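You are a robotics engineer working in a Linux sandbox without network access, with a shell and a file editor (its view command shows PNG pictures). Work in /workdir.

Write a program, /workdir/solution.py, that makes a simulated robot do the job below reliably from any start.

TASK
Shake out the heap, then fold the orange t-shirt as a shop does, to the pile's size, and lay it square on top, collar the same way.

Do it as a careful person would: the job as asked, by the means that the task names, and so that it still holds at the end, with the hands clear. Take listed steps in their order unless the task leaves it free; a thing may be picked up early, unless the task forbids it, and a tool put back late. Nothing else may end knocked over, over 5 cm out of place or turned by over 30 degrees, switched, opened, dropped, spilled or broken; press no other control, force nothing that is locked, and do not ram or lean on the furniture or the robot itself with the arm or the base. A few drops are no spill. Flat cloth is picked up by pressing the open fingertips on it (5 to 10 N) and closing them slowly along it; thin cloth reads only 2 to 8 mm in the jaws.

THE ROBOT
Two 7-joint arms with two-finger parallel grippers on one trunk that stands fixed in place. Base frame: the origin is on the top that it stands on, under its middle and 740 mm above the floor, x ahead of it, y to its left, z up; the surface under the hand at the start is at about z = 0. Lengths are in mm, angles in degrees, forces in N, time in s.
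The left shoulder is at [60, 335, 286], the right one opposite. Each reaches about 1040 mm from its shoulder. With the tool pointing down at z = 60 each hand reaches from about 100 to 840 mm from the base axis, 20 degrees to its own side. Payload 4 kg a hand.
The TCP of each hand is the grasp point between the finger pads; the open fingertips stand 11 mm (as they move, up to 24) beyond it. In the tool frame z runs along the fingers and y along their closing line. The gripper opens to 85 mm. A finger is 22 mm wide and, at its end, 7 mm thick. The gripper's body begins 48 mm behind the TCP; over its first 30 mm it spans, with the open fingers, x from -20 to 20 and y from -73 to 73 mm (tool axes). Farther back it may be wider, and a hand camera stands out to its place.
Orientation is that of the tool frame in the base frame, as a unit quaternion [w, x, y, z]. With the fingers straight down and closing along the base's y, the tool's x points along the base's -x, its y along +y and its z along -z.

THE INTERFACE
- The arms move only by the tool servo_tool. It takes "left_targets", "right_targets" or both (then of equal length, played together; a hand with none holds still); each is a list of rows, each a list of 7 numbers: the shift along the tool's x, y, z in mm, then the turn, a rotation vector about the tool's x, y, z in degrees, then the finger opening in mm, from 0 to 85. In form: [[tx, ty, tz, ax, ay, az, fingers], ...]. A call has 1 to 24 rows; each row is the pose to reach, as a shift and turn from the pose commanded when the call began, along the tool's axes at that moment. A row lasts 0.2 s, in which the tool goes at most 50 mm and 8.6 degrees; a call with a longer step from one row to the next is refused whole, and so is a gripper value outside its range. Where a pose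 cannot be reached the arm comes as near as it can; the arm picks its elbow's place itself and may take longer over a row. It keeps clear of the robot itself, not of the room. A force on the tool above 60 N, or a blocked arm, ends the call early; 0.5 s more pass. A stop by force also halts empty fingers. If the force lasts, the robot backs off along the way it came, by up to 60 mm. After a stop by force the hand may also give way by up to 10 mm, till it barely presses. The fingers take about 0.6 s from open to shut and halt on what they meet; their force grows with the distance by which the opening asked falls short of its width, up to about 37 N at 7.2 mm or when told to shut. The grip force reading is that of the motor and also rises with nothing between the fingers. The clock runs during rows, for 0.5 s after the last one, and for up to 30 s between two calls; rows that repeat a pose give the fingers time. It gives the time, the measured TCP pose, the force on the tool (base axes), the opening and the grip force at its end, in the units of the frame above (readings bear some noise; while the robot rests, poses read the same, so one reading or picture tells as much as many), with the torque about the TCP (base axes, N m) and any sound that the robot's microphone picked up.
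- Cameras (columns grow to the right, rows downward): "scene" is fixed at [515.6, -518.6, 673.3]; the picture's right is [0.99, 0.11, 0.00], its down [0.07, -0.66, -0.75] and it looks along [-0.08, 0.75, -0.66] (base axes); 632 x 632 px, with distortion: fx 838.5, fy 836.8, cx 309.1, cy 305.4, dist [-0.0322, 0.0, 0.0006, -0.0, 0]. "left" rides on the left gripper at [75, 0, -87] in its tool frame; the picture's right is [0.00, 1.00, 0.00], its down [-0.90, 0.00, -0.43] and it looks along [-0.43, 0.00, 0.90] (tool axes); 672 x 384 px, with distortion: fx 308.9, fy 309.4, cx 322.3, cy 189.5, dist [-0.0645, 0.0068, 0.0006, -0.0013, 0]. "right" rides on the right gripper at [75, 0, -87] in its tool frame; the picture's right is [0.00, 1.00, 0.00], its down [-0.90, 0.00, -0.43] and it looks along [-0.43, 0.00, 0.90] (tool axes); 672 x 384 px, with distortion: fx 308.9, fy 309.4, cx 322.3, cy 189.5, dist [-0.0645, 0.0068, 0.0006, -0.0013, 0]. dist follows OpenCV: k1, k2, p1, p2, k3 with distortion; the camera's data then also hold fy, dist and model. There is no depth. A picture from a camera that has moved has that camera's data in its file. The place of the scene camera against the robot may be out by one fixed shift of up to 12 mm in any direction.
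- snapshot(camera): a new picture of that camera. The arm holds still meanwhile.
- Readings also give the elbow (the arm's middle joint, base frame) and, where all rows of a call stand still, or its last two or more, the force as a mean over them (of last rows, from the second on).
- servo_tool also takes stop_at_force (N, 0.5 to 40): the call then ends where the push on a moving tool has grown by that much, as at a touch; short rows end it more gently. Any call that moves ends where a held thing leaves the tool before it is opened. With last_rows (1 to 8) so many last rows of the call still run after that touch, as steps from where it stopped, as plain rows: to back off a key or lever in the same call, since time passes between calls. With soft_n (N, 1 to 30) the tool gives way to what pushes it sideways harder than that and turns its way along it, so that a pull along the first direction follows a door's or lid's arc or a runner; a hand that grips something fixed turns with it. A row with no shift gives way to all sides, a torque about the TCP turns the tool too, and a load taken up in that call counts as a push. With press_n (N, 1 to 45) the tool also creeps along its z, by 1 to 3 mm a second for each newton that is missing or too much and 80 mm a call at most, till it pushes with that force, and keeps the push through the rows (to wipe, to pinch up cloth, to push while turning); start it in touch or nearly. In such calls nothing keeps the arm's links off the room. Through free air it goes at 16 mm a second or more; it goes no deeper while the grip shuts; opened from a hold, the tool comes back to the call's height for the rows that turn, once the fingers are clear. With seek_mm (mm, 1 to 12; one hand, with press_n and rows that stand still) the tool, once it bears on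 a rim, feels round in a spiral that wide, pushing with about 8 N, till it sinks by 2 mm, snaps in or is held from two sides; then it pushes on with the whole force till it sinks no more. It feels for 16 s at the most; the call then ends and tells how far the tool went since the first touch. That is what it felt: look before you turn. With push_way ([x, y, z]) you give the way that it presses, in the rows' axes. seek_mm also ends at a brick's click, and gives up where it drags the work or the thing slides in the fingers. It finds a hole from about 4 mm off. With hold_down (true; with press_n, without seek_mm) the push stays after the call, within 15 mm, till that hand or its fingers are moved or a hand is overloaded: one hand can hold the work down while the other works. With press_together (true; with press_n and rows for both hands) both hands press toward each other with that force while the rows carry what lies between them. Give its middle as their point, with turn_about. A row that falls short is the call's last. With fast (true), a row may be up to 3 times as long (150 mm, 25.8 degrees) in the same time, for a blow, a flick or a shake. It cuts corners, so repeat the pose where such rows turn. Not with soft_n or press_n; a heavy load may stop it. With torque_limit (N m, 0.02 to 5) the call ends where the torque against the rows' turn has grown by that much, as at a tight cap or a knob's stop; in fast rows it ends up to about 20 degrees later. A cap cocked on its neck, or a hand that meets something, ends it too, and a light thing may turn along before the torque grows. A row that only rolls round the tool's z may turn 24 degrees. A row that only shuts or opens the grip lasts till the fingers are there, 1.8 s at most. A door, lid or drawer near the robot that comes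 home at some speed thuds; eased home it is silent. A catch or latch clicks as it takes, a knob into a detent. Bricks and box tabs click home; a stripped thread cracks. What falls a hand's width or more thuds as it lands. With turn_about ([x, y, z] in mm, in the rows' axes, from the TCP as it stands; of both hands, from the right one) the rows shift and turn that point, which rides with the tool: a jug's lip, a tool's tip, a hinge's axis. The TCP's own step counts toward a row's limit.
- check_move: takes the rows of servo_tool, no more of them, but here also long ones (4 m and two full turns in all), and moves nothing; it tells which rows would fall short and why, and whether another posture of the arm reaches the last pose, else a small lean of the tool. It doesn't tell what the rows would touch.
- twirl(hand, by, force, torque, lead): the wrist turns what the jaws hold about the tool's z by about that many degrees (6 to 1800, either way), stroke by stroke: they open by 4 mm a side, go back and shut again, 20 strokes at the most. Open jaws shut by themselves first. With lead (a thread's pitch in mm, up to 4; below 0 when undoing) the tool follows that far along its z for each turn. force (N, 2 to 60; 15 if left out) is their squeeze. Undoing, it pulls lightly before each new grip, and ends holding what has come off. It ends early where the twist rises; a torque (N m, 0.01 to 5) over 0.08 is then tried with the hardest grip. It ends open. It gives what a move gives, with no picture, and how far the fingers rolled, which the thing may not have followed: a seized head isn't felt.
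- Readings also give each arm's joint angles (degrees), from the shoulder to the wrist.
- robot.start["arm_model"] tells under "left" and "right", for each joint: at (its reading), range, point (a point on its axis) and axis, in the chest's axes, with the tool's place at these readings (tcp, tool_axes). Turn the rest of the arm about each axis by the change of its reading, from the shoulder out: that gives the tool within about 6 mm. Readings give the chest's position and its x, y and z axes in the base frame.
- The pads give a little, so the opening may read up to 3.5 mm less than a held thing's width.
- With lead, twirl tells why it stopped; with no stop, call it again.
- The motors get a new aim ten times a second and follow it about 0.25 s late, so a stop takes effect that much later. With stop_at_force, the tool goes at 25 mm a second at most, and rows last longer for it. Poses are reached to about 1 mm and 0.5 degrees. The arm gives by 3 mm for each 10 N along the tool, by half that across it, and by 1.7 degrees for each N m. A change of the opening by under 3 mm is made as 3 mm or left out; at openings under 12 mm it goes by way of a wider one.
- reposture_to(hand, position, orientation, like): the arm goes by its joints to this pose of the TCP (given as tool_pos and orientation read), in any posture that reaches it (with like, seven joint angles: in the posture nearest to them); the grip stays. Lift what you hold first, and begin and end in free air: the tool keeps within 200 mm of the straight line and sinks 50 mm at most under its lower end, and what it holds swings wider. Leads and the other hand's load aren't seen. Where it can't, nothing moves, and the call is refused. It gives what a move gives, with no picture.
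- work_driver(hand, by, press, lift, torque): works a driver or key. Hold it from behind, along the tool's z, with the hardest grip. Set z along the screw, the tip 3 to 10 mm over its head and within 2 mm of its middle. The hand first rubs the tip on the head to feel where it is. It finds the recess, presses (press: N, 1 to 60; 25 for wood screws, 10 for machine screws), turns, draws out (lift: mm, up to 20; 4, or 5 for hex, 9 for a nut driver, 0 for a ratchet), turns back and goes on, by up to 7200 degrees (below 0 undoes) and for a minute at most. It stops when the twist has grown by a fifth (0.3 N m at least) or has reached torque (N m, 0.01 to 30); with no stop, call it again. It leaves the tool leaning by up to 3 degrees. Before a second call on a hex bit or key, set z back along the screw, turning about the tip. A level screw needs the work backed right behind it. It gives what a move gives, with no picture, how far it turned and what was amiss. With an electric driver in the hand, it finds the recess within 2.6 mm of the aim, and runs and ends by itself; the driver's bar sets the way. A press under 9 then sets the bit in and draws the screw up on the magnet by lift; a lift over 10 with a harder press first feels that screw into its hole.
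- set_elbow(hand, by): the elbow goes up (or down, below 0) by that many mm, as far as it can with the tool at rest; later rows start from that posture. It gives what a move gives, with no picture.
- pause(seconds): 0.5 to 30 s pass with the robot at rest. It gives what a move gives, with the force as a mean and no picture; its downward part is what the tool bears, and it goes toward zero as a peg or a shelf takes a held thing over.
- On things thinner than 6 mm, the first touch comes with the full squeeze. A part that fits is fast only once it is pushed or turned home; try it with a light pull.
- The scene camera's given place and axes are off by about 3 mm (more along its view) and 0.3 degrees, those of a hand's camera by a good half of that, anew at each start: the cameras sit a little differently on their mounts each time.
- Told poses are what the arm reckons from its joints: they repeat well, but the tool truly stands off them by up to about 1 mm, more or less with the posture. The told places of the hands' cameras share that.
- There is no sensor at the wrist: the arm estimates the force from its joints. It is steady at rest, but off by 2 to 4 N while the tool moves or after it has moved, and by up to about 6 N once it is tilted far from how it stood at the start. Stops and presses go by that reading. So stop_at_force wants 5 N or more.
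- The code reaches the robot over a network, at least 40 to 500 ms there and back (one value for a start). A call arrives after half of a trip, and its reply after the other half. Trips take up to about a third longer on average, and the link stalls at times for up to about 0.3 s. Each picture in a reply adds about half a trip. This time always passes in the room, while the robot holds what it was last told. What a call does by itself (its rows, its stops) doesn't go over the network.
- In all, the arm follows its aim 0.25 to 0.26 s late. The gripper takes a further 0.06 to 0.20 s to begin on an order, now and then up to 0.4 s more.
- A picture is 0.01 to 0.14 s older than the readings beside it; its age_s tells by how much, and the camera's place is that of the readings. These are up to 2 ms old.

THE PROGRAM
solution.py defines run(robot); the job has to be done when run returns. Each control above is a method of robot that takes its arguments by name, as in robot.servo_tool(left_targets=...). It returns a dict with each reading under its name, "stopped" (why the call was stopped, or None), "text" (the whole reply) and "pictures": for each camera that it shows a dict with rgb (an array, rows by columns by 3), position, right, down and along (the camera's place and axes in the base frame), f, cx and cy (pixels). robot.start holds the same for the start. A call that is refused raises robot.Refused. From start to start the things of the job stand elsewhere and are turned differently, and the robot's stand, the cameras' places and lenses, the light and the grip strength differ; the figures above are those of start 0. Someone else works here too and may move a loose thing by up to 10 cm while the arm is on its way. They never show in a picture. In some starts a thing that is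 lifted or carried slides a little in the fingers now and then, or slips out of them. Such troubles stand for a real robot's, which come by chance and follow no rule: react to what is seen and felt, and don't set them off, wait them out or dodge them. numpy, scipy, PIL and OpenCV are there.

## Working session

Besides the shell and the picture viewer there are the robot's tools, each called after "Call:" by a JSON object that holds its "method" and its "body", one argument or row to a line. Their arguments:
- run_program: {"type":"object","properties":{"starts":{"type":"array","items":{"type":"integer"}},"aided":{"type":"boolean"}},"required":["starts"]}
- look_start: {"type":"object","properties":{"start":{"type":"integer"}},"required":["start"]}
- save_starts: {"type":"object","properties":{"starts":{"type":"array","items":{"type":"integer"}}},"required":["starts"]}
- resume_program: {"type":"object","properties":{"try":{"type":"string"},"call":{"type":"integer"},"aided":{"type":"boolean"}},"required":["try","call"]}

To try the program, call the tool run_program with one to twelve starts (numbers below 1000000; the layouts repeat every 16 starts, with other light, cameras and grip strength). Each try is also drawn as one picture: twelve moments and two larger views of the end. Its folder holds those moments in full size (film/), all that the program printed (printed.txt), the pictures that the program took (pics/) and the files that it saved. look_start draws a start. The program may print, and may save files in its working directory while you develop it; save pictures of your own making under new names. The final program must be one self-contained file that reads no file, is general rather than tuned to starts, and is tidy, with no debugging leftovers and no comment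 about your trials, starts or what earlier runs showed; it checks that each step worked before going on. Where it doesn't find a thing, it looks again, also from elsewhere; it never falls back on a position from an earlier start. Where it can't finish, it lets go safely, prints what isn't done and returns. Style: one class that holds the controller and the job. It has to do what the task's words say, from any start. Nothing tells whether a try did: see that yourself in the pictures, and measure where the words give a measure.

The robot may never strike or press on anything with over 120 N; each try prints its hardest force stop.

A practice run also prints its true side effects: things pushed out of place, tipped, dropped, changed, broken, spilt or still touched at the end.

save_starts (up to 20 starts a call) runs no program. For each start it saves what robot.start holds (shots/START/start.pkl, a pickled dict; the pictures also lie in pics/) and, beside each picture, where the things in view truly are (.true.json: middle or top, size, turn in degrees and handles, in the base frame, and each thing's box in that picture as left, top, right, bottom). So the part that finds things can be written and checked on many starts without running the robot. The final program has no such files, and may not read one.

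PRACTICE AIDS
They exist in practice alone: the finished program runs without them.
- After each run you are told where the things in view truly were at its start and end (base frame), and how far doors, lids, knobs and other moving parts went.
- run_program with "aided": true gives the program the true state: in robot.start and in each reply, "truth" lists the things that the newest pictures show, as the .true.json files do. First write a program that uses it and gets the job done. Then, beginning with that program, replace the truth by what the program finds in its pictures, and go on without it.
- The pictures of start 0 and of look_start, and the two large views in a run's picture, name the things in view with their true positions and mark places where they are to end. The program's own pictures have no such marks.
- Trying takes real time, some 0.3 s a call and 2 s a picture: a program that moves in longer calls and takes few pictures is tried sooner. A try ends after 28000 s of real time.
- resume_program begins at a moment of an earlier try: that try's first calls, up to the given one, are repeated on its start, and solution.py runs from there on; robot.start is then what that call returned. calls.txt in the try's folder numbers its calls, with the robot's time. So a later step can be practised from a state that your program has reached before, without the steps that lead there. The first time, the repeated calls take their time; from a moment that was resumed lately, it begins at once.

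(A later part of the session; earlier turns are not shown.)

View /tmp/v1.png

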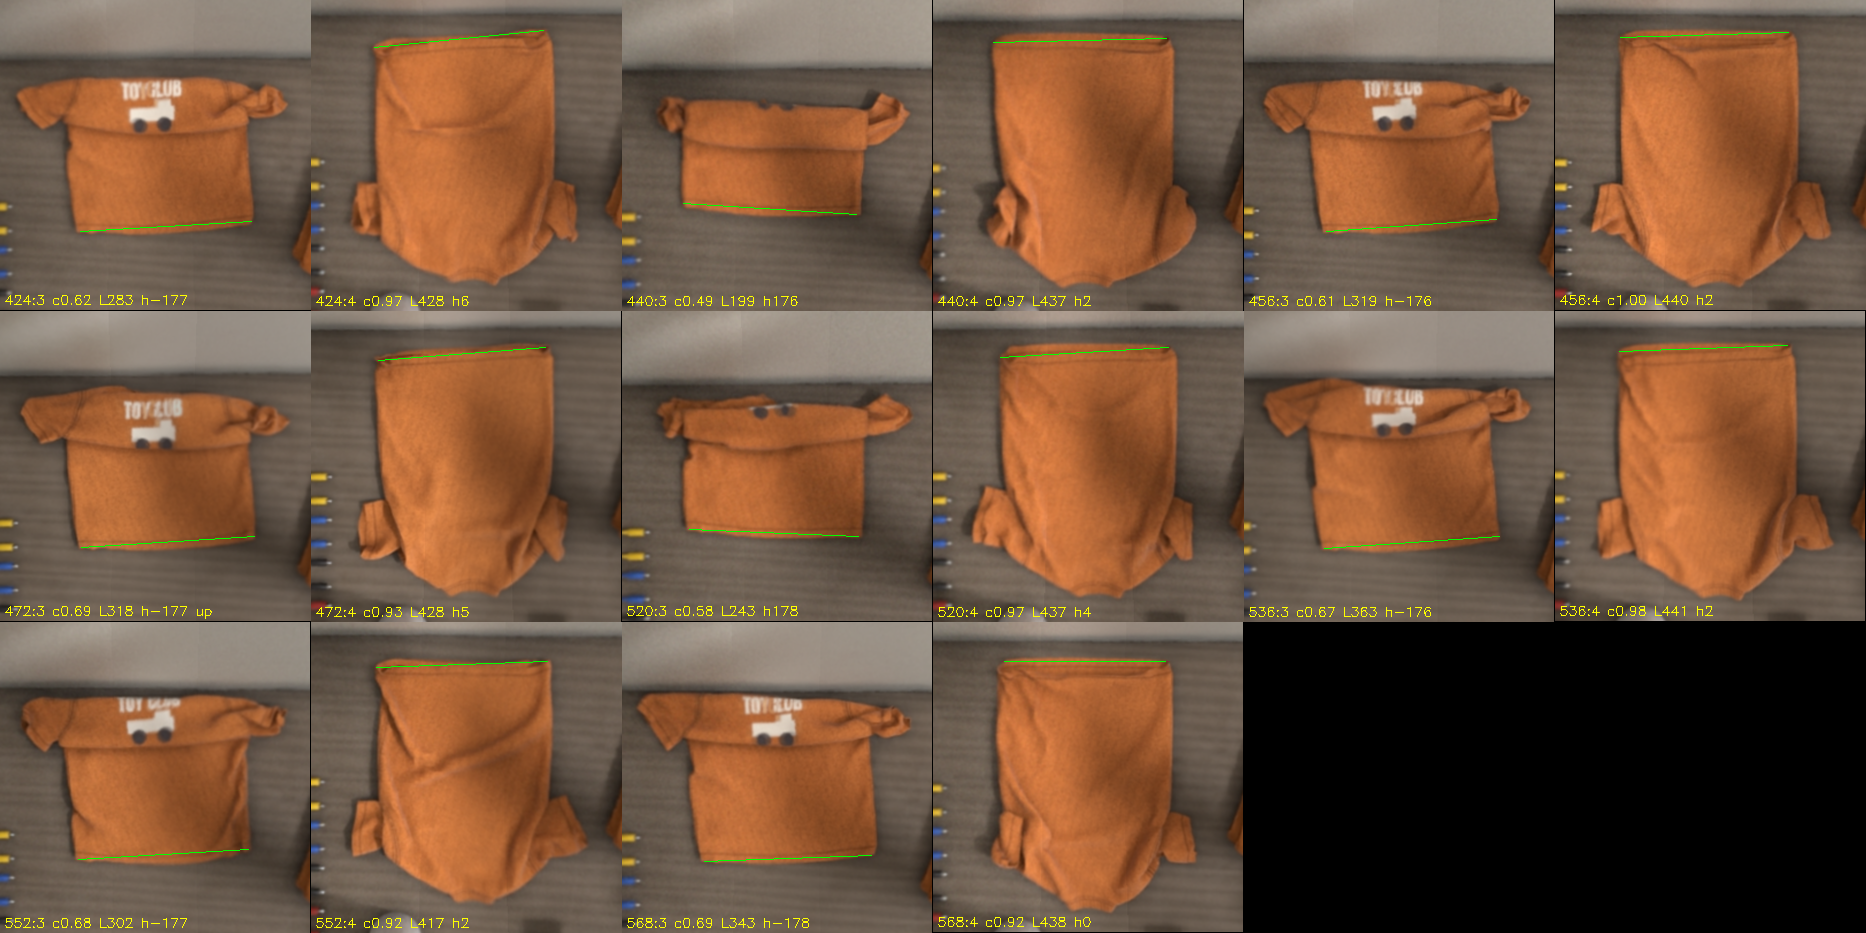

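View /tmp/v.png

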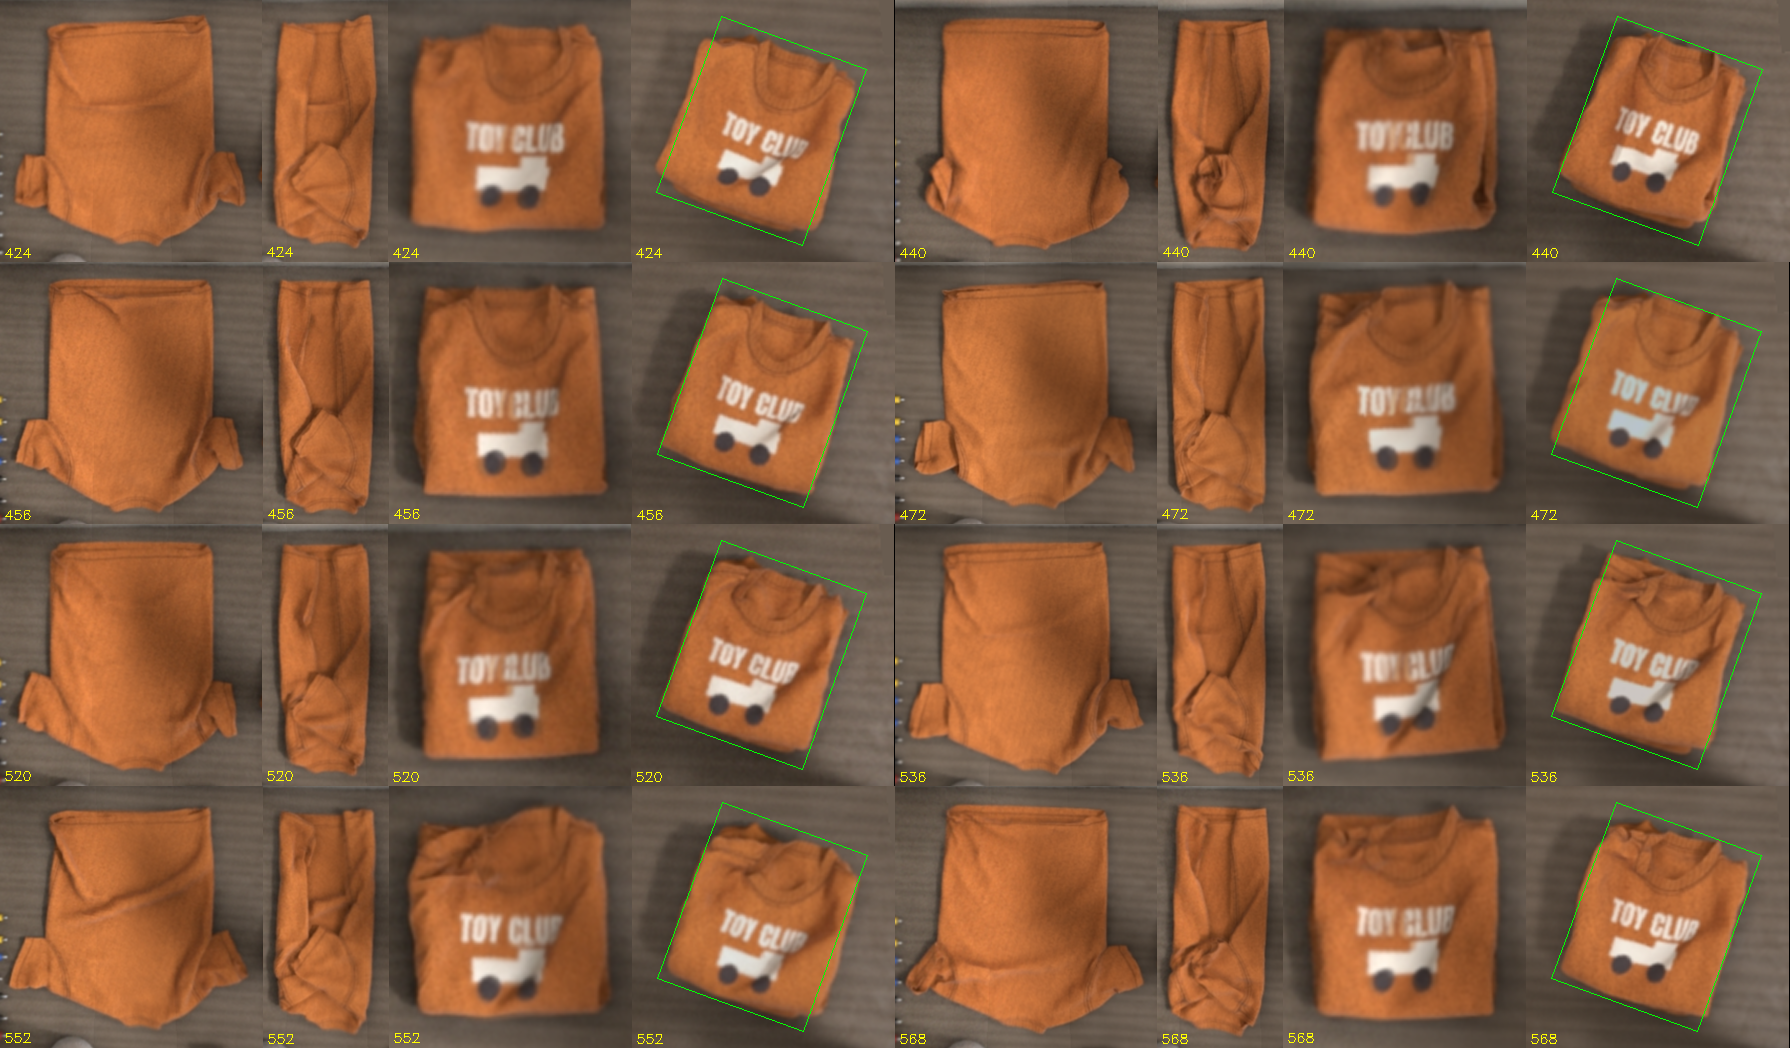

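```bash
cd /workdir/dev; cat p0_head.py p1_motion.py p2_sight.py
```

```text
"""Shake out a heaped t-shirt, fold it as a shop does and lay it square on its pile.

A pose is [x, y, z of the fingertips, yaw, lean toward +x, lean toward +y, opening];
the two hands' poses go together as an array of two rows, left then right.
A frame is [x, y, heading] on the table; in it, s runs along the heading and t to its left.
"""
from contextlib import suppress
from itertools import permutations

import cv2
import numpy as np
from scipy import ndimage
from scipy.spatial.transform import Rotation

HANDS = ("left", "right")
SIDE = np.array([1, -1])
BOTH = np.array([True, True])
X, Y, Z, YAW, LEAN_X, LEAN_Y, GAP = range(7)
DOWN = Rotation.from_quat([0, 1, 0, 0])

# The hand as balls (x, y, z from the fingertips, radius): wrist, barrel, knuckles, camera, plug.
HAND_BALLS = np.array([[0, 0, -333, 64], [0, 0, -170, 48], [0, 46, -90, 25], [0, -46, -90, 25],
                       [72, 0, -130, 38], [-42, 0, -135, 26]], float)
COLUMN_RADIUS = 47
ELBOW_SWING = (0, -40)
LEANS = np.mgrid[-45:46, -45:46].reshape(2, -1).T.astype(float)

# The table is mapped on a grid of CELL mm.
CELL = 2.0
GRID = np.stack(np.meshgrid(np.arange(0, 900, CELL), np.arange(-800, 900, CELL), indexing="ij"), -1)
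SEARCH = np.array([[0, 0], [90, 0], [0, -130], [0, 130], [-90, 0]])

# The shirt lying open, in mm: its body, and the middle of a cuff from the middle of the hem.
WIDTH, LENGTH, SHOULDER_DROP = 310, 435, 52
CUFF_S, CUFF_T = -285, 222

# How often the whole job, the spreading and any other step are tried.
ROUNDS, SPREADS, TRIES = 3, 10, 3


class ShirtFolder:
    def __init__(self, robot):
        self.robot = robot
        self.reading = robot.start
        joints = np.array([robot.start["arm_model"][hand]["point"] for hand in HANDS])
        self.shoulders = joints[:, 0] * [1, 1, 0] + robot.start["chest position"]
        self.upper_arm, self.forearm = np.linalg.norm(np.diff(joints[0, 1::2], axis=0), axis=1)
        self.walls = np.array([np.inf, np.inf])
        self.pile = self.pile_size = self.lane = self.place = self.colour = self.print_due = None
        self.pile_top = self.stage = self.mishaps = 0
        self.stacked = False
        self.shirt = np.zeros(GRID.shape[:2], bool)
        self.pose = self.measured_pose([min(85, self.reading[hand + "_width"]) for hand in HANDS])

    # ---- Geometry ----

    @staticmethod
    def axes(heading):
        """Rows: the unit vectors along a heading and to its left."""
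        c, s = np.cos(np.radians(heading)), np.sin(np.radians(heading))
        return np.array([[c, s], [-s, c]])

    @staticmethod
    def heading(vector):
        return np.degrees(np.arctan2(vector[..., 1], vector[..., 0]))

    @staticmethod
    def wrap(angle, period=360):
        return (angle + period / 2) % period - period / 2

    def to_table(self, frame, points):
        return frame[:2] + np.asarray(points) @ self.axes(frame[2])

    def to_frame(self, frame, points):
        return (points - frame[:2]) @ self.axes(frame[2]).T

    @staticmethod
    def tilt(lean):
        return Rotation.from_rotvec(lean @ [[0, -1, 0], [1, 0, 0]], degrees=True)

    def attitude(self, yaw, lean):
        return self.tilt(lean) * Rotation.from_euler("z", yaw, degrees=True) * DOWN

    @staticmethod
    def finger_reach(gap):
        """How far the fingertips stand beyond the TCP; they swing forward as they shut."""
        return np.sqrt(57.15 ** 2 - (gap / 2 - 4.9) ** 2) - 32.04

    def tool(self, pose):
        """The TCP and the orientation of one hand's pose."""
        turn = self.attitude(pose[YAW], pose[LEAN_X:GAP])
        return pose[:YAW] - turn.apply([0, 0, self.finger_reach(pose[GAP])]), turn

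    def pair(self, frame, s, t, z, yaw, ahead=0, outward=0, gap=0):
        """Poses mirrored about a frame's axis; each value is one number or one for each hand."""
        s, t, z, yaw, ahead, outward, gap, _ = np.broadcast_arrays(s, t, z, yaw, ahead, outward, gap, SIDE)
        lean = np.c_[ahead, SIDE * outward] @ self.axes(frame[2])
        return np.c_[self.to_table(frame, np.c_[s, SIDE * t]), z, frame[2] + SIDE * yaw, lean, gap]

    @staticmethod
    def vary(pose, z=None, rise=0, gap=None, shift=0):
        pose = pose.copy()
        pose[:, :Z] += shift
        pose[:, Z] = (pose[:, Z] if z is None else z) + rise
        if gap is not None:
            pose[:, GAP] = gap
        return pose

    # ---- Motion ----

    def read(self, name):
        return np.array([self.reading[f"{hand}_{name}"] for hand in HANDS])

    def bearing(self, i, point):
        """The direction of a point from an arm's shoulder, counted toward that arm's side."""
        return SIDE[i] * self.heading(point[:Z] - self.shoulders[i, :Z])

    def measured_pose(self, gaps):
        poses = []
        for i, gap in enumerate(gaps):
            turn = Rotation.from_quat(np.roll(self.read("orientation")[i], -1))
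            along = turn.apply([0, 0, 1])
            lean = along[:2] / max(np.hypot(*along[:2]), 1e-9) * np.degrees(np.arccos(min(-along[2], 1)))
            tip = self.read("tool_pos")[i] + along * self.finger_reach(gap)
            yaw = (self.tilt(lean).inv() * turn * DOWN.inv()).as_rotvec(degrees=True)[2]
            wound = SIDE[i] * (180 + self.bearing(i, tip) - self.read("joint angles")[i, 6])
            poses.append([*tip, wound + self.wrap(yaw - wound), *lean, gap])
        return np.array(poses)

    def balls(self, pose):
        return pose[:YAW] + self.tool(pose)[1].apply(HAND_BALLS[:, :3])

    def strain(self, i, poses, leans):
        """For each lean, how far a hand is beyond its arm's reach or too near a wall or column.

        Nearness to the other hand counts little, as that hand gives way in its turn.
        """
        turns = self.attitude(poses[i, YAW], leans).as_matrix()
        balls = poses[i, :YAW] + np.einsum("nij,bj->nbi", turns, HAND_BALLS[:, :3])
        radii = HAND_BALLS[:, 3]
        wrist = balls[:, 0] - self.shoulders[i]
        reach, level = np.linalg.norm(wrist, axis=1), np.hypot(wrist[:, X], wrist[:, Y])
        crook = (self.forearm ** 2 + reach ** 2 - self.upper_arm ** 2) / (2 * self.forearm * reach)
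        slope = np.arctan2(wrist[:, Z], level) - np.arccos(np.clip(crook, -1, 1))
        forearm = np.c_[wrist[:, :Z] * (np.cos(slope) / level)[:, None], np.sin(slope)]
        bend = np.degrees(np.arccos(np.clip(np.sum(forearm * turns[:, :, 2], axis=1), -1, 1)))
        elbow_room = self.shoulders[i] + 1.6 * (wrist - self.forearm * forearm) + 70
        apart = np.linalg.norm(balls[:, 0, :Z] - self.balls(poses[1 - i])[0, :Z], axis=1)
        excess = [0 * reach, 258 - reach, reach - 712, 5 * (bend - 113), (2 * radii[0] + 12 - apart) / 200,
                  (balls[..., :Z] + radii[:, None] + 13 - self.walls).max(axis=(1, 2)),
                  (elbow_room[:, :Z] - self.walls).max(axis=1)]
        for j, column in enumerate(self.shoulders):
            above = np.maximum(balls[..., Z] - column[Z], 0) * (j == i)
            away = np.hypot(np.linalg.norm(balls[..., :Z] - column[:Z], axis=2), above)
            excess.append((radii + COLUMN_RADIUS + 30 - away).max(axis=1))
        return np.max(excess, axis=0)

    def fit(self, poses, uneven=1):
        """The nearest poses that the arms can take, by leaning the hands about their fingertips.

        A lean that lifts one finger above the other counts uneven times as much.
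        """
        poses = poses.copy()
        poses[:, :Z] = np.minimum(poses[:, :Z], self.walls - 36)
        for i, pose in enumerate(poses):
            if self.strain(i, poses, pose[None, LEAN_X:GAP])[0] > 0:
                change = (LEANS - pose[LEAN_X:GAP]) @ self.axes(pose[YAW]).T
                cost = np.hypot(change[:, 0], uneven * change[:, 1]) + 50 * self.strain(i, poses, LEANS)
                pose[LEAN_X:GAP] = LEANS[np.argmin(cost)]
            middle = SIDE[i] * (180 + self.bearing(i, self.balls(pose)[1]))
            pose[YAW] = np.clip(pose[YAW], middle - 145, middle + 145)
        return poses

    def between(self, a, b, step, turn):
        """Poses after a, up to b, a step and a turn apart; the hands keep their distance as they circle."""
        way = max(np.linalg.norm(self.tool(p)[0] - self.tool(q)[0]) for p, q in zip(a, b))
        angle = np.linalg.norm((b - a)[:, YAW:GAP], axis=1).max()
        path = np.linspace(a, b, 1 + int(np.ceil(max(way / step, angle / turn, 1))))
        arms = path[..., :Z] - path[..., :Z].mean(axis=1, keepdims=True)
        radii = np.linalg.norm(arms, axis=2, keepdims=True)
        path[..., :Z] += arms * np.maximum(radii[[0, -1]].min() / radii - 1, 0)
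        return path[1:]

    def move(self, *goals, step=40, fast=False, **options):
        """Take the hands through the goals, step mm a row."""
        most = 3 if fast else 1
        path = [self.pose]
        for goal in goals:
            for poses in self.between(path[-1], self.fit(goal), step, 7 * most):
                path.extend(self.between(path[-1], self.fit(poses), 47 * most, 7.6 * most))
        for first in range(1, len(path), 24):
            self.play(np.array(path[first:first + 24]), fast=fast, **options)

    def play(self, path, **options):
        for i, hand in enumerate(HANDS):
            origin, start = self.tool(self.pose[i])
            rows = []
            for pose in path[:, i]:
                tcp, turn = self.tool(pose)
                rows.append([*start.inv().apply(tcp - origin),
                             *(start.inv() * turn).as_rotvec(degrees=True), np.clip(pose[GAP], 0, 85)])
            options[hand + "_targets"] = np.array(rows).tolist()
        self.command(self.robot.servo_tool, path[-1], **options)

    def command(self, control, goal, **arguments):
        """Call a control that is to leave the hands at the goal; raise RuntimeError if it falls short."""
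        try:
            self.reading = control(**arguments)
        except self.robot.Refused as refusal:
            raise RuntimeError(str(refusal)) from refusal
        trouble = self.reading["stopped"] or next((key for key in self.reading if "out of reach" in key), None)
        self.pose = self.measured_pose(goal[:, GAP]) if trouble else goal
        if trouble:
            raise RuntimeError(trouble)

    def ease_arms(self):
        """Bring each arm back to the posture in which its wrist has room and its elbow keeps clear."""
        for i, swing in enumerate(ELBOW_SWING):
            joints = self.read("joint angles")[i]
            if abs(joints[2] - swing) > 20 or min(joints[1], joints[5]) < -15:
                tcp, turn = self.tool(self.pose[i])
                bearing = self.bearing(i, tcp)
                like = [0.75 * swing - bearing, abs(joints[1]), swing, joints[3], 0, abs(joints[5]),
                        180 + bearing - SIDE[i] * self.pose[i, YAW]]
                with suppress(RuntimeError):
                    self.command(self.robot.reposture_to, self.pose, hand=HANDS[i], position=tcp.tolist(),
                                 orientation=np.roll(turn.as_quat(), 1).tolist(), like=np.array(like).tolist())

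    def hover(self, poses):
        """Take the empty hands up and over to poses high above the table."""
        try:
            self.move(self.vary(self.pose, z=np.maximum(self.pose[:, Z], 170)), poses, poses, step=100, fast=True)
        except RuntimeError:
            for hand in HANDS:
                with suppress(RuntimeError):
                    self.command(self.robot.set_elbow, self.pose, hand=hand, by=150)
            self.ease_arms()
            self.move(poses, poses)
        self.ease_arms()

    # ---- Sight ----

    def snap(self, i):
        return self.robot.snapshot(camera=HANDS[i])["pictures"][HANDS[i]]

    @staticmethod
    def project(picture, z):
        """The pixel of each grid cell at height z, and whether it shows beside the open fingers."""
        rays = np.dstack([GRID, np.full(GRID.shape[:2], z)]) - picture["position"]
        depth = np.maximum(rays @ picture["along"], 1)
        x, y = rays @ picture["right"] / depth, rays @ picture["down"] / depth
        k1, k2, p1, p2, k3 = picture["dist"]
        r2 = np.minimum(x * x + y * y, 3)
        scale = 1 + r2 * (k1 + r2 * (k2 + r2 * k3))
        u = picture["f"] * (x * scale + 2 * p1 * x * y + p2 * (r2 + 2 * x * x)) + picture["cx"]
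        v = picture["fy"] * (y * scale + p1 * (r2 + 2 * y * y) + 2 * p2 * x * y) + picture["cy"]
        rows, columns = picture["rgb"].shape[:2]
        inside = (r2 < 3) & (u > 1) & (u < columns - 2) & (v > 1) & (v < rows - 14)
        return u.astype(np.float32), v.astype(np.float32), inside & ((y < 0.125) | (np.abs(x) < 0.32))

    def top_view(self, pictures, z):
        """Log colours on the grid relative to the bare table's, each cell from the nearest camera."""
        total, weights = 0, 0
        for picture in pictures:
            u, v, seen = self.project(picture, z)
            rgb = cv2.GaussianBlur(picture["rgb"].astype(np.float32), (0, 0), 0.7)
            colour = np.log(cv2.remap(rgb, u, v, cv2.INTER_LINEAR) + 4)
            camera = picture["position"][:Z]
            near = np.all(GRID < np.minimum(self.walls, camera + 200), axis=2)
            table = seen & near & (colour[..., 0] - colour[..., 2] < 0.7)
            weight = seen * np.exp(-np.linalg.norm(GRID - camera, axis=2) / 30)
            total = total + weight[..., None] * (colour - np.median(colour[table], axis=0))
            weights = weights + weight
        return (total / np.maximum(weights, 1e-30)[..., None]).astype(np.float32), weights > 0

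    @staticmethod
    def orange(colour):
        """Where orange cloth lies, its print included."""
        red, green = colour[..., 0] - colour[..., 1], colour[..., 1] - colour[..., 2]
        mask = (red > 0.2) & (green > 0.17) & (red + green > 0.52) & (green < 3.5 * red)
        return ndimage.binary_opening(ndimage.binary_fill_holes(mask), iterations=2)

    @staticmethod
    def ink(colour, cloth):
        """The white and the dark parts of the print on a piece of cloth."""
        grey = ndimage.binary_erosion(cloth, iterations=2) & (colour[..., 0] - colour[..., 2] < 0.3)
        return grey & (colour[..., 2] > 0.4), grey & (colour[..., 0] < 0)

    @staticmethod
    def blobs(mask, least=12000):
        """The separate pieces of a mask that cover at least so many square mm, largest first."""
        labels, _ = ndimage.label(mask)
        areas = np.bincount(labels.ravel())[1:] * CELL ** 2
        return [labels == k + 1 for k in np.argsort(-areas) if areas[k] >= least]

    def find_walls(self, colour, seen):
        """Where the table ends ahead and on the left: the strongest straight change of colour."""
        walls = []
        bare = np.where((seen & ~self.orange(colour))[..., None], colour, np.nan)
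        for axis, view in ((X, bare), (Y, bare.swapaxes(0, 1))):
            places = np.unique(GRID[..., axis])[4:-4]
            if walls:
                view = view[:, :int(walls[0] / CELL)]
            change = view[8:] - view[:-8]
            lines = (places > 400) & (np.isfinite(change[..., 0]).sum(axis=1) * CELL > 200)
            change = np.nanmedian(change[lines], axis=1)
            strength = np.abs(change[:, 1]) + 3 * np.abs(change[:, 0] - change[:, 1])
            walls.append(places[lines][np.argmax(strength)] - 2 * CELL)
        return np.array(walls)

    @staticmethod
    def clutter(colour, seen):
        """Where anything stands out from the table around it."""
        levels = np.clip(colour * 80 + 128, 0, 255).astype(np.uint8)
        change = (levels - cv2.medianBlur(levels, 25).astype(float)) / 80
        stands_out = (np.abs(change).max(axis=2) > 0.3) | (np.ptp(colour, axis=2) > 0.5)
        return ndimage.binary_opening(stands_out & ndimage.binary_erosion(seen, iterations=6))
```

```bash
cd /workdir/dev; cat p3_find.py p4_hand.py
```

```text
    # ---- Finding things ----

    def look(self, place):
        """Pictures of both hand cameras from high above a place."""
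        self.hover(self.pair(np.array([*place, 0]), 0, 150, 450, 90, outward=-10, gap=85))
        return [self.snap(0), self.snap(1)]

    def look_at_pile(self, place):
        """A picture of the right hand's camera from straight above the pile."""
        s = [max(0, 380 - place[X]), 0]
        self.hover(self.pair(np.array([*place, 0]), s, [400, 45], 420, 90, ahead=[0, -10], outward=-13, gap=85))
        return self.snap(1)

    @staticmethod
    def sample(values, points):
        cells = np.round((points - GRID[0, 0]) / CELL).astype(int)
        cells = np.clip(cells, 0, np.array(values.shape[:2]) - 1)
        return values[cells[..., 0], cells[..., 1]]

    def on_pile(self, margin):
        return np.all(np.abs(self.to_frame(self.pile, GRID)) < self.pile_size / 2 + margin, axis=2)

    def print_frame(self, colour, cloth):
        """The middle of the print on a piece of cloth and its heading toward the collar, if it shows."""
        white, dark = self.ink(colour, cloth)
        if white.sum() * CELL ** 2 < 1500 or not dark.any():
            return None
        middle = GRID[white].mean(axis=0)
        return np.array([*middle, self.heading(middle - GRID[dark].mean(axis=0))])

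    def printed(self, picture, z):
        """The piece of cloth, apart from where the shirt last lay, that shows the most print; and the print."""
        colour, _ = self.top_view([picture], z)
        pieces = [cloth for cloth in self.blobs(self.orange(colour)) if not np.any(cloth & self.shirt)]
        if not pieces:
            return None, None
        cloth = max(pieces, key=lambda piece: self.ink(colour, piece)[0].sum())
        return cloth, self.print_frame(colour, cloth)

    def survey(self):
        """Find the walls, the pile, the heap and a free lane in which to lay the shirt out."""
        between_hands = np.array([350, self.pose[:, Y].mean()])
        self.ease_arms()
        for offset in SEARCH:
            pictures = self.look(between_hands + offset)
            colour, seen = self.top_view(pictures, 0)
            self.walls = self.find_walls(colour, seen)
            pile, mark = self.printed(pictures[1], 0)
            if mark is None:
                continue
            heaps = [cloth for cloth in self.blobs(self.orange(colour)) if not np.any(cloth & pile)]
            if heaps:
                self.find_pile(mark[:2], pictures[1])
                self.place = GRID[heaps[0]].mean(axis=0)
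                cloths = ndimage.binary_dilation(heaps[0] | pile, iterations=15)
                self.choose_lane(self.clutter(colour, seen) & ~cloths | self.on_pile(0))
                return
        raise RuntimeError("the heap and the pile were not both found")

    def print_height(self, pictures):
        """The height of a print above the table, from its parallax in two pictures."""
        marks = [self.printed(picture, 0)[1][:2] for picture in pictures]
        slants = [(p["position"][:Z] - mark) / p["position"][Z] for p, mark in zip(pictures, marks)]
        parallax = slants[0] - slants[1]
        return (marks[1] - marks[0]) @ parallax / (parallax @ parallax)

    def find_pile(self, place, from_afar=None):
        """The pile's frame, heading toward the collar, and size; given a picture from afar, also its height."""
        for offset in SEARCH:
            above = self.look_at_pile(place + offset)
            if from_afar and self.printed(above, 0)[1] is not None:
                self.pile_top = self.print_height([from_afar, above]) + 4
            cloth, mark = self.printed(above, 0.7 * self.pile_top)
            if mark is not None:
                centre, _, angle = cv2.minAreaRect(GRID[cloth].astype(np.float32))
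                self.pile = np.array([*centre, mark[2] + self.wrap(angle - mark[2], 90)])
                self.pile_size = np.ptp(self.to_frame(self.pile, GRID[cloth]), axis=0) + CELL
                return
        raise RuntimeError("the pile was not found")

    def choose_lane(self, taken):
        """Where the hem is to lie so that the open shirt keeps clear of the wall, the columns and all else."""
        x = min(np.clip(self.walls[X] - 66, 555, 630), self.walls[X] - 40)
        taken = taken & (GRID[..., X] > self.shoulders[0, X] + 80) & (GRID[..., X] < x)
        room = (ndimage.distance_transform_edt(~taken) - ndimage.distance_transform_edt(taken)) * CELL
        s = np.arange(-LENGTH + 60, 0, 10.0)
        half = np.where(np.abs(s - CUFF_S) < 60, CUFF_T + 10, WIDTH / 2 + 15)
        shape = np.concatenate([np.c_[s, half * share] for share in np.linspace(-1, 1, 41)])
        ys = self.place[Y] + np.arange(-200, 200, 4)
        clearance = np.array([self.sample(room, shape + [x, y]).min() for y in ys])
        y = ys[np.argmax(np.minimum(clearance, 30) - 0.05 * np.abs(ys))]
        self.lane = np.array([min(x, max(590, 560 + 0.4 * abs(y))), y, 0])

    def find_shirt(self):
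        """Map the shirt from above its middle, or as near to that as keeps the elbows ahead of the shoulders."""
        for offset in (SEARCH[0], *SEARCH):
            above = self.place + offset
            self.colour, _ = self.top_view(self.look([max(above[X], 420), above[Y]]), 6)
            found = self.blobs(self.orange(self.colour) & ~self.on_pile(6))
            if found:
                self.shirt, self.place, self.stacked = found[0], GRID[found[0]].mean(axis=0), False
                if np.linalg.norm(self.place - above) < 70 + np.linalg.norm(offset):
                    return
        raise RuntimeError("the shirt was not found")

    # ---- The shirt's shape ----

    def tip(self, way):
        """A grip just inside the outermost point of the shirt along a way, clear of the pile and the columns."""
        points = GRID[self.shirt & ~self.on_pile(25)]
        points = points[np.linalg.norm(points[:, None] - self.shoulders[:, :Z], axis=2).min(axis=1) > 160]
        along = points @ way / np.linalg.norm(way)
        return points[along > along.max() - 25].mean(axis=0)

    def two_ends(self):
        """Grips at both ends of the shirt along its longest way."""
        hull = cv2.convexHull(GRID[self.shirt].astype(np.float32))[:, 0]
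        way = max((hull[:, None] - hull).reshape(-1, 2), key=np.linalg.norm)
        return self.tip(way), self.tip(-way)

    def cover(self):
        """The shirt's area, as a share of what it covers lying open."""
        return self.shirt.sum() * CELL ** 2 / (WIDTH * LENGTH)

    def corners(self):
        """The points at which the outline turns sharply outward."""
        outlines, _ = cv2.findContours(self.shirt.astype(np.uint8), cv2.RETR_EXTERNAL, cv2.CHAIN_APPROX_NONE)
        columns, rows = max(outlines, key=len)[:, 0].T
        cover = cv2.GaussianBlur(self.shirt.astype(np.float32), (0, 0), 16 / CELL)[rows, columns]
        return GRID[rows, columns][(cover < 0.43) & (cover == ndimage.minimum_filter1d(cover, 31, mode="wrap"))]

    def find_hem(self):
        """The frame, heading outward, and half the span of a square-cornered end as wide as the body."""
        best, hem = 0.89, (None, 0)
        for left, right in permutations(self.corners(), 2):
            half = np.linalg.norm(left - right) / 2
            if not 0.85 < 2 * half / WIDTH < 1.07:
                continue
            frame = np.array([*(left + right) / 2, self.wrap(self.heading(left - right) - 90)])
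            fits = []
            for beyond in (-18, 18):
                rim = [np.linspace([beyond, -half + 20], [beyond, half - 20], 20)]
                rim += [np.linspace([-20, t], [-140, t], 10) for t in SIDE * (WIDTH / 2 - 4 + 2 * beyond)]
                fits.append(self.sample(self.shirt, self.to_table(frame, np.concatenate(rim))) == (beyond < 0))
            if np.mean(fits) > best:
                best, hem = np.mean(fits), (frame, half)
        return hem

    def face_up(self):
        return self.ink(self.colour, self.shirt)[0].sum() * CELL ** 2 > 600

    def extent(self, origin, heading):
        """How far the shirt reaches from a point along a heading."""
        points = self.to_frame(np.array([*origin, heading]), GRID[self.shirt])
        return points[np.abs(points[:, 1]) < 4, 0].max(initial=0)

    def edges(self, frame, s):
        """How far the shirt reaches to the left and to the right of a frame's axis at s."""
        return np.array([self.extent(self.to_table(frame, [at, 0]), frame[2] + 90 * side)
                         for at, side in np.broadcast(s, SIDE)])

    def body(self, stretch):
        """The frame at the far end, midway between the sides along a stretch, and the length."""
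        frame = np.array([*self.place, 0])
        for _ in range(3):
            along = self.to_frame(frame, GRID[self.shirt])[:, 0]
            end = np.percentile(along, 98) + 0.018 * np.ptp(along)
            back = np.linspace(30, stretch, 20)
            edges = np.array([self.edges(frame, end - s) for s in back])
            slope, offset = np.polyfit(-back, edges @ SIDE / 2, 1)
            frame = np.array([*self.to_table(frame, [end, offset]), frame[2] + np.degrees(np.arctan(slope))])
        return frame, end - along.min()

    def tucks(self, frame, length):
        """For each side, the s of a grip at the cuff's upper corner and how far the sleeve is tucked in.

        A tucked sleeve is short and draws a notch into the shoulder; one that lies doubled over does not.
        """
        points = self.to_frame(frame, GRID[self.shirt])
        s = np.array([points[np.argmax(points @ [-0.5, side]), 0] + 14 for side in SIDE])
        sides = [self.extent(self.to_table(frame, [0, t]), frame[2] + 180) for t in SIDE * (WIDTH / 2 - 10)]
        notches = length - SHOULDER_DROP - np.array(sides)
        return s, np.minimum(CUFF_T + 3 - self.edges(frame, s), 1.5 * notches)

    def outermost(self, frame, stretch, line):
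        """For each side, the s along a stretch at which the shirt stands out most beyond a line."""
        s, t = self.to_frame(frame, GRID[self.shirt]).T
        places = []
        for side in SIDE:
            beyond = np.where((s > stretch[0]) & (s < stretch[1]), side * t, 0) - line
            places.append(s[beyond > beyond.max() - np.clip(beyond.max() / 2, 4, 35)].mean())
        return np.array(places)

    def box(self, frame):
        """The middle and the size of the shirt in a frame."""
        points = self.to_frame(frame, GRID[self.shirt])
        return (points.min(axis=0) + points.max(axis=0)) / 2, np.ptp(points, axis=0)

    # ---- Handling cloth ----

    def sideways(self, frame):
        """For each hand, the way from its side toward a frame's axis."""
        return -np.outer(SIDE, self.axes(frame[2])[1])

    def lengthways(self, heading):
        return np.tile(self.axes(heading)[0], (2, 1))

    def holding(self, least=0.8):
        return (self.pose[:, GAP] == 0) & (self.read("width") > least)

    def pinch(self, edges, inward, depth=22, force=8, thickness=2, least=1, busy=BOTH):
        """The busy hands take hold of edges of cloth, depth mm inward of them; the jaws must then read least mm.

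        The inner finger pins the cloth while the outer one slides along beneath and turns the edge up.
        """
        def closing(gap):
            poses = self.vary(edges, gap=gap, shift=inward * (depth - gap / 2))
            poses[:, LEAN_X:GAP] += inward * np.degrees(np.arcsin(thickness / (max(gap, 13, 2 * thickness) + 7)))
            poses = self.fit(poses, uneven=4)
            for pose, way, needed in zip(poses, inward, busy):
                across, along, _ = self.tool(pose)[1].as_matrix().T
                rise = along[Z] * np.sign(along[:Z] @ way) * (gap / 2 + 3.5)
                pose[Z] += max(rise, thickness - rise) + 5 * abs(across[Z]) if needed else 100
            return poses

        # Half of any lean that is needed, taken in advance, keeps it to one side throughout.
        edges = (edges + self.fit(edges, uneven=8)) / 2
        start = closing(depth + 10)
        self.move(self.vary(start, rise=185), self.vary(start, rise=65), step=100, fast=True)
        free = self.read("ft_force")[:, Z]
        self.move(*[self.vary(start, rise=rise) for rise in (14, 6, 2, 0)])
        press = np.clip(0.3 * (force + free - self.read("ft_force")[:, Z]), -6, 7)
        self.move(*[self.vary(closing(gap), rise=-press) for gap in (*np.linspace(depth + 10, 13, 5), 0, 0)])
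        self.move(self.vary(self.pose, rise=12))
        if not self.holding(least)[busy].all():
            self.let_go(-inward, 12)
            raise RuntimeError("the cloth was missed")

    def release(self, poses, onward, comb, gap=26):
        """Poses that open the jaws onward, then comb the edge that they held flat that way."""
        return [self.vary(poses, gap=gap, rise=rise, shift=onward * (gap / 2 + share * comb))
                for rise, share in ((1, 0), (2, 0), (3, 0.3), (4, 0.65), (6, 1), (25, 1), (65, 1))]

    def let_go(self, onward, comb):
        self.move(*self.release(self.pose, onward, comb))

    def shake_and_lay(self, poses, nearest=160, end=None, drop=LENGTH - 10):
        """Shake the shirt, which hangs drop mm, then lay it along the lane, between x = nearest and x = end."""
        def hands(x, z):
            carrying = self.vary(poses, z=z, shift=[x, self.lane[Y]] - poses[busy, :Z].mean(axis=0))
            return np.where(busy[:, None], carrying, self.pair(self.lane, -150, 250, 300, 90))

        busy = self.holding()
        if not busy.any():
            raise RuntimeError("the shirt slipped")
        end = end or self.lane[X] - 24
        slack = max(0, nearest + drop - end - 40)
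        first = end + 40 - drop + slack
        self.place = np.array([(first + end + 40) / 2, self.lane[Y]])
        self.move(self.vary(self.pose, z=np.maximum(self.pose[:, Z], 250)), hands(300, 470))
        self.move(*[hands(300, z) for z in (480, 425, 495, 425, 495, 495)], step=140, fast=True)
        self.move(hands(first, drop + 45), hands(first, drop), hands(first + 15, drop - 40),
                  hands(end - 20, 50 + slack), hands(end, 16), step=35)
        held = self.holding()
        self.let_go(self.lengthways(0), 25)
        self.stage = self.stage + 1 if held.all() else 0

    def put_down(self):
        """After a mishap, leave the shirt on the table and free the hands."""
        with suppress(RuntimeError):
            if np.any(self.pose[self.holding(), Z] > 120):
                self.stacked = False
                self.shake_and_lay(self.pose)
        with suppress(RuntimeError):
            low = np.where(self.holding(), np.minimum(self.pose[:, Z], self.pile_top + 40), self.pose[:, Z])
            self.move(self.vary(self.pose, z=low))
        with suppress(RuntimeError):
            self.move(*[self.vary(self.pose, gap=30, rise=rise) for rise in (0, 0, 50)])

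    def spread_by_ends(self, *ends):
        """Take the shirt by two ends, draw them apart till it is taut, shake it and lay it out."""
        right, left = sorted(ends, key=lambda end: end[Y])
        frame = np.array([*(left + right) / 2, self.heading(left - right) - 90])
        half = np.linalg.norm(left - right) / 2
        self.pinch(self.pair(frame, 0, half + 6, 0, 0, outward=min(0, (half - 110) / 2)), self.sideways(frame))
        aloft = np.array([300, self.lane[Y], 0])
        half = max(half - 16, 85)
        self.move(self.vary(self.pose, z=160), self.pair(aloft, 0, half, 440, 0))
        half = max(half, CUFF_T - 12)
        try:
            self.move(self.pair(aloft, 0, half, 440, 0), step=4, stop_at_force=6)
        except RuntimeError:
            half = np.ptp(self.pose[:, Y]) / 2 - 10
        self.shake_and_lay(self.pair(aloft, 0, half, 440, 0), 280, min(self.walls[X] - 80, 620), 370)

    def spread_by_hem(self, hem, half):
        """Take the shirt by the corners of its hem, shake it and lay it out, face down if the arms allow."""
        facing = self.wrap(hem[2] + 180 * self.face_up())
        frame = np.array([*hem[:2], facing if abs(facing) < 115 else self.wrap(facing, 180)])
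        self.pinch(self.pair(frame, 0, half - 16, 0, 90), -self.lengthways(hem[2]))
        lifted = self.pair(np.array([380, self.lane[Y], 0]), 0, half - 18, 250, 90)
        self.move(lifted)
        self.shake_and_lay(lifted)
        self.stage = 0

    def spread_by_tip(self, tip, heading, floor=0):
        """Lift the shirt with one hand by a tip that points along a heading, so that it falls open."""
        busy = (SIDE > 0) == (tip[Y] > self.lane[Y])
        yaw = (SIDE * heading + 45) % 180 + 45
        hands = self.pair(np.array([*tip, 0]), ~busy * (380 - tip[X]), ~busy * 280, floor, np.where(busy, yaw, 90))
        self.pinch(hands, -self.lengthways(heading), busy=busy)
        self.shake_and_lay(hands)

    def spread(self):
        """Shake the shirt by the points that bring it nearer to lying open, face down, hem away.

        While no hem shows, these stages follow each other: by both ends, twice by the tip that hung
        lowest and the end across from it, and by the lowest tip alone. Where a grip keeps
        failing, the shirt is lifted by one tip after another round its outline instead.
        """
        hem, half = self.find_hem()
        lowest = self.tip([-1, 0])
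        if self.mishaps > 1:
            tip = self.tip(self.axes(100 * self.mishaps)[0])
            self.spread_by_tip(tip, self.heading(tip - self.place))
        elif hem is not None and self.cover() > 0.5 and abs(hem[2]) > 60:
            self.spread_by_hem(hem, half)
        elif hem is not None and self.cover() > 0.8:
            ways = [[0, -1], [1, -1] if self.face_up() else [0, 1]] @ self.axes(hem[2])
            self.spread_by_ends(*map(self.tip, ways))
        elif self.stage == 0:
            self.spread_by_ends(*self.two_ends())
        elif self.stage < 3:
            ends = [self.tip([1, side]) for side in SIDE]
            self.spread_by_ends(lowest, max(ends, key=lambda end: np.linalg.norm(end - lowest)))
        else:
            self.spread_by_tip(lowest, self.heading(lowest - self.place))

    def draw_cuffs(self, frame, s, slack, busy):
        """The busy hands take the cuffs at s and draw them outward by their slack."""
        t = np.where(busy, self.edges(frame, s), WIDTH / 2 + 30)
        self.pinch(self.pair(frame, s, t, 0, 180), self.sideways(frame), 19, busy=busy)
        drawn = self.pair(frame, np.minimum(s, CUFF_S - 45), t - 19 + slack, np.where(busy, 5, 105), 180)
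        self.move(self.vary(drawn, rise=12), drawn, step=10)
        self.let_go(-self.sideways(frame), 0)

    def turn_flaps(self, frame, s, busy, line, height, goal, tried):
        """One busy hand after the other carries the edge at s over its fold line, to s = goal, and lets go."""
        depth = 19 + 5 * tried
        t = np.where(busy, self.edges(frame, s), CUFF_T) - depth
        self.pinch(self.pair(frame, s, t + depth, 0, 180), self.sideways(frame), depth, 8 + 2 * tried, busy=busy)
        slant = np.clip(goal - s, -30, 0)
        for i in np.flatnonzero(busy):
            arc = [self.pair(frame, s + slant * share, line + (t - line) * np.cos(np.pi * share),
                             8 + (height - 8) * share + 0.75 * (t - line) * np.sin(np.pi * share), 180)
                   for share in np.linspace(0, 1, 4 + int((t[i] - line) / 20))[1:]]
            arc += self.release(arc[-1], self.sideways(frame), 15)
            arc.append(self.pair(frame, s, 210, 110, 180, gap=26))
            self.move(*[np.where(np.c_[SIDE] == SIDE[i], poses, self.pose) for poses in arc], step=44)

    def turn_collar(self, frame, length, tried):
        """Take both shoulders and carry them over to the hem."""
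        inside = self.pair(frame, 75 - length, 25, 0, 45, ahead=-13, outward=-13)
        headings = frame[2] + 135 * SIDE
        outward = self.axes(headings)[0].T
        reach = np.array([[self.extent(pose[:Z], heading)] for pose, heading in zip(inside, headings)])
        self.pinch(self.vary(inside, shift=outward * reach), -outward, 25 + 4 * tried, 9 + 2 * tried, 4, 1.4)
        s, t = self.to_frame(frame, self.pose[:, :Z]).T
        crease = (min(34, self.walls[X] - 15 - frame[X]) - length) / 2
        self.move(*[self.pair(frame, crease - (crease - s) * np.cos(np.pi * share), SIDE * t + 6 * share,
                              3 + 28 * share + 0.5 * (crease - s) * np.sin(np.pi * share),
                              45 + 90 * share, -14, -min(28, 14 + 36 * share))
                    for share in np.linspace(0, 1, 15)[1:]], step=46)
        self.place = self.to_table(frame, [-100, 0])
        self.let_go(self.axes(frame[2] + 45 * SIDE)[0].T, 18)

    def carry_to_pile(self, frame, t):
        """Scoop the folded shirt up by its sides, t from the frame's axis, and drape it onto the pile."""
        def hands(base, back, z, pitch):
            return self.pair(base, s - back, t, z, 180, pitch, -24)

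        middle, size = self.box(frame)
        hang = size[0] - 85
        s = middle[0] - size[0] / 2 + hang
        depth = np.clip(np.max(self.edges(frame, s) - t), 25, 70)
        self.pinch(self.pair(frame, s, t + depth, 0, 180), self.sideways(frame), depth, 10, 9, 4.7)
        goal = np.array([*self.to_table(self.pile, [6, 0] - middle), self.pile[2]])
        top, back = self.pile_top, 0.83 * hang
        self.move(hands(frame, 25, 70, 14), hands(frame, hang / 2, top + hang + 27, 8), step=30)
        self.move(hands(goal, 80, top + hang + 27, 4), hands(goal, back, top + hang + 12, 4), step=35)
        if not self.holding().all():
            raise RuntimeError("the folded shirt slipped")
        self.stacked = True
        self.move(hands(goal, back, top + back, 6), hands(goal, 0.2 * back, top + 50, 20),
                  hands(goal, 0, top + 24, 20), hands(goal, 0, top + 20, 0), step=25)
        self.let_go(-self.sideways(goal), 15)
```

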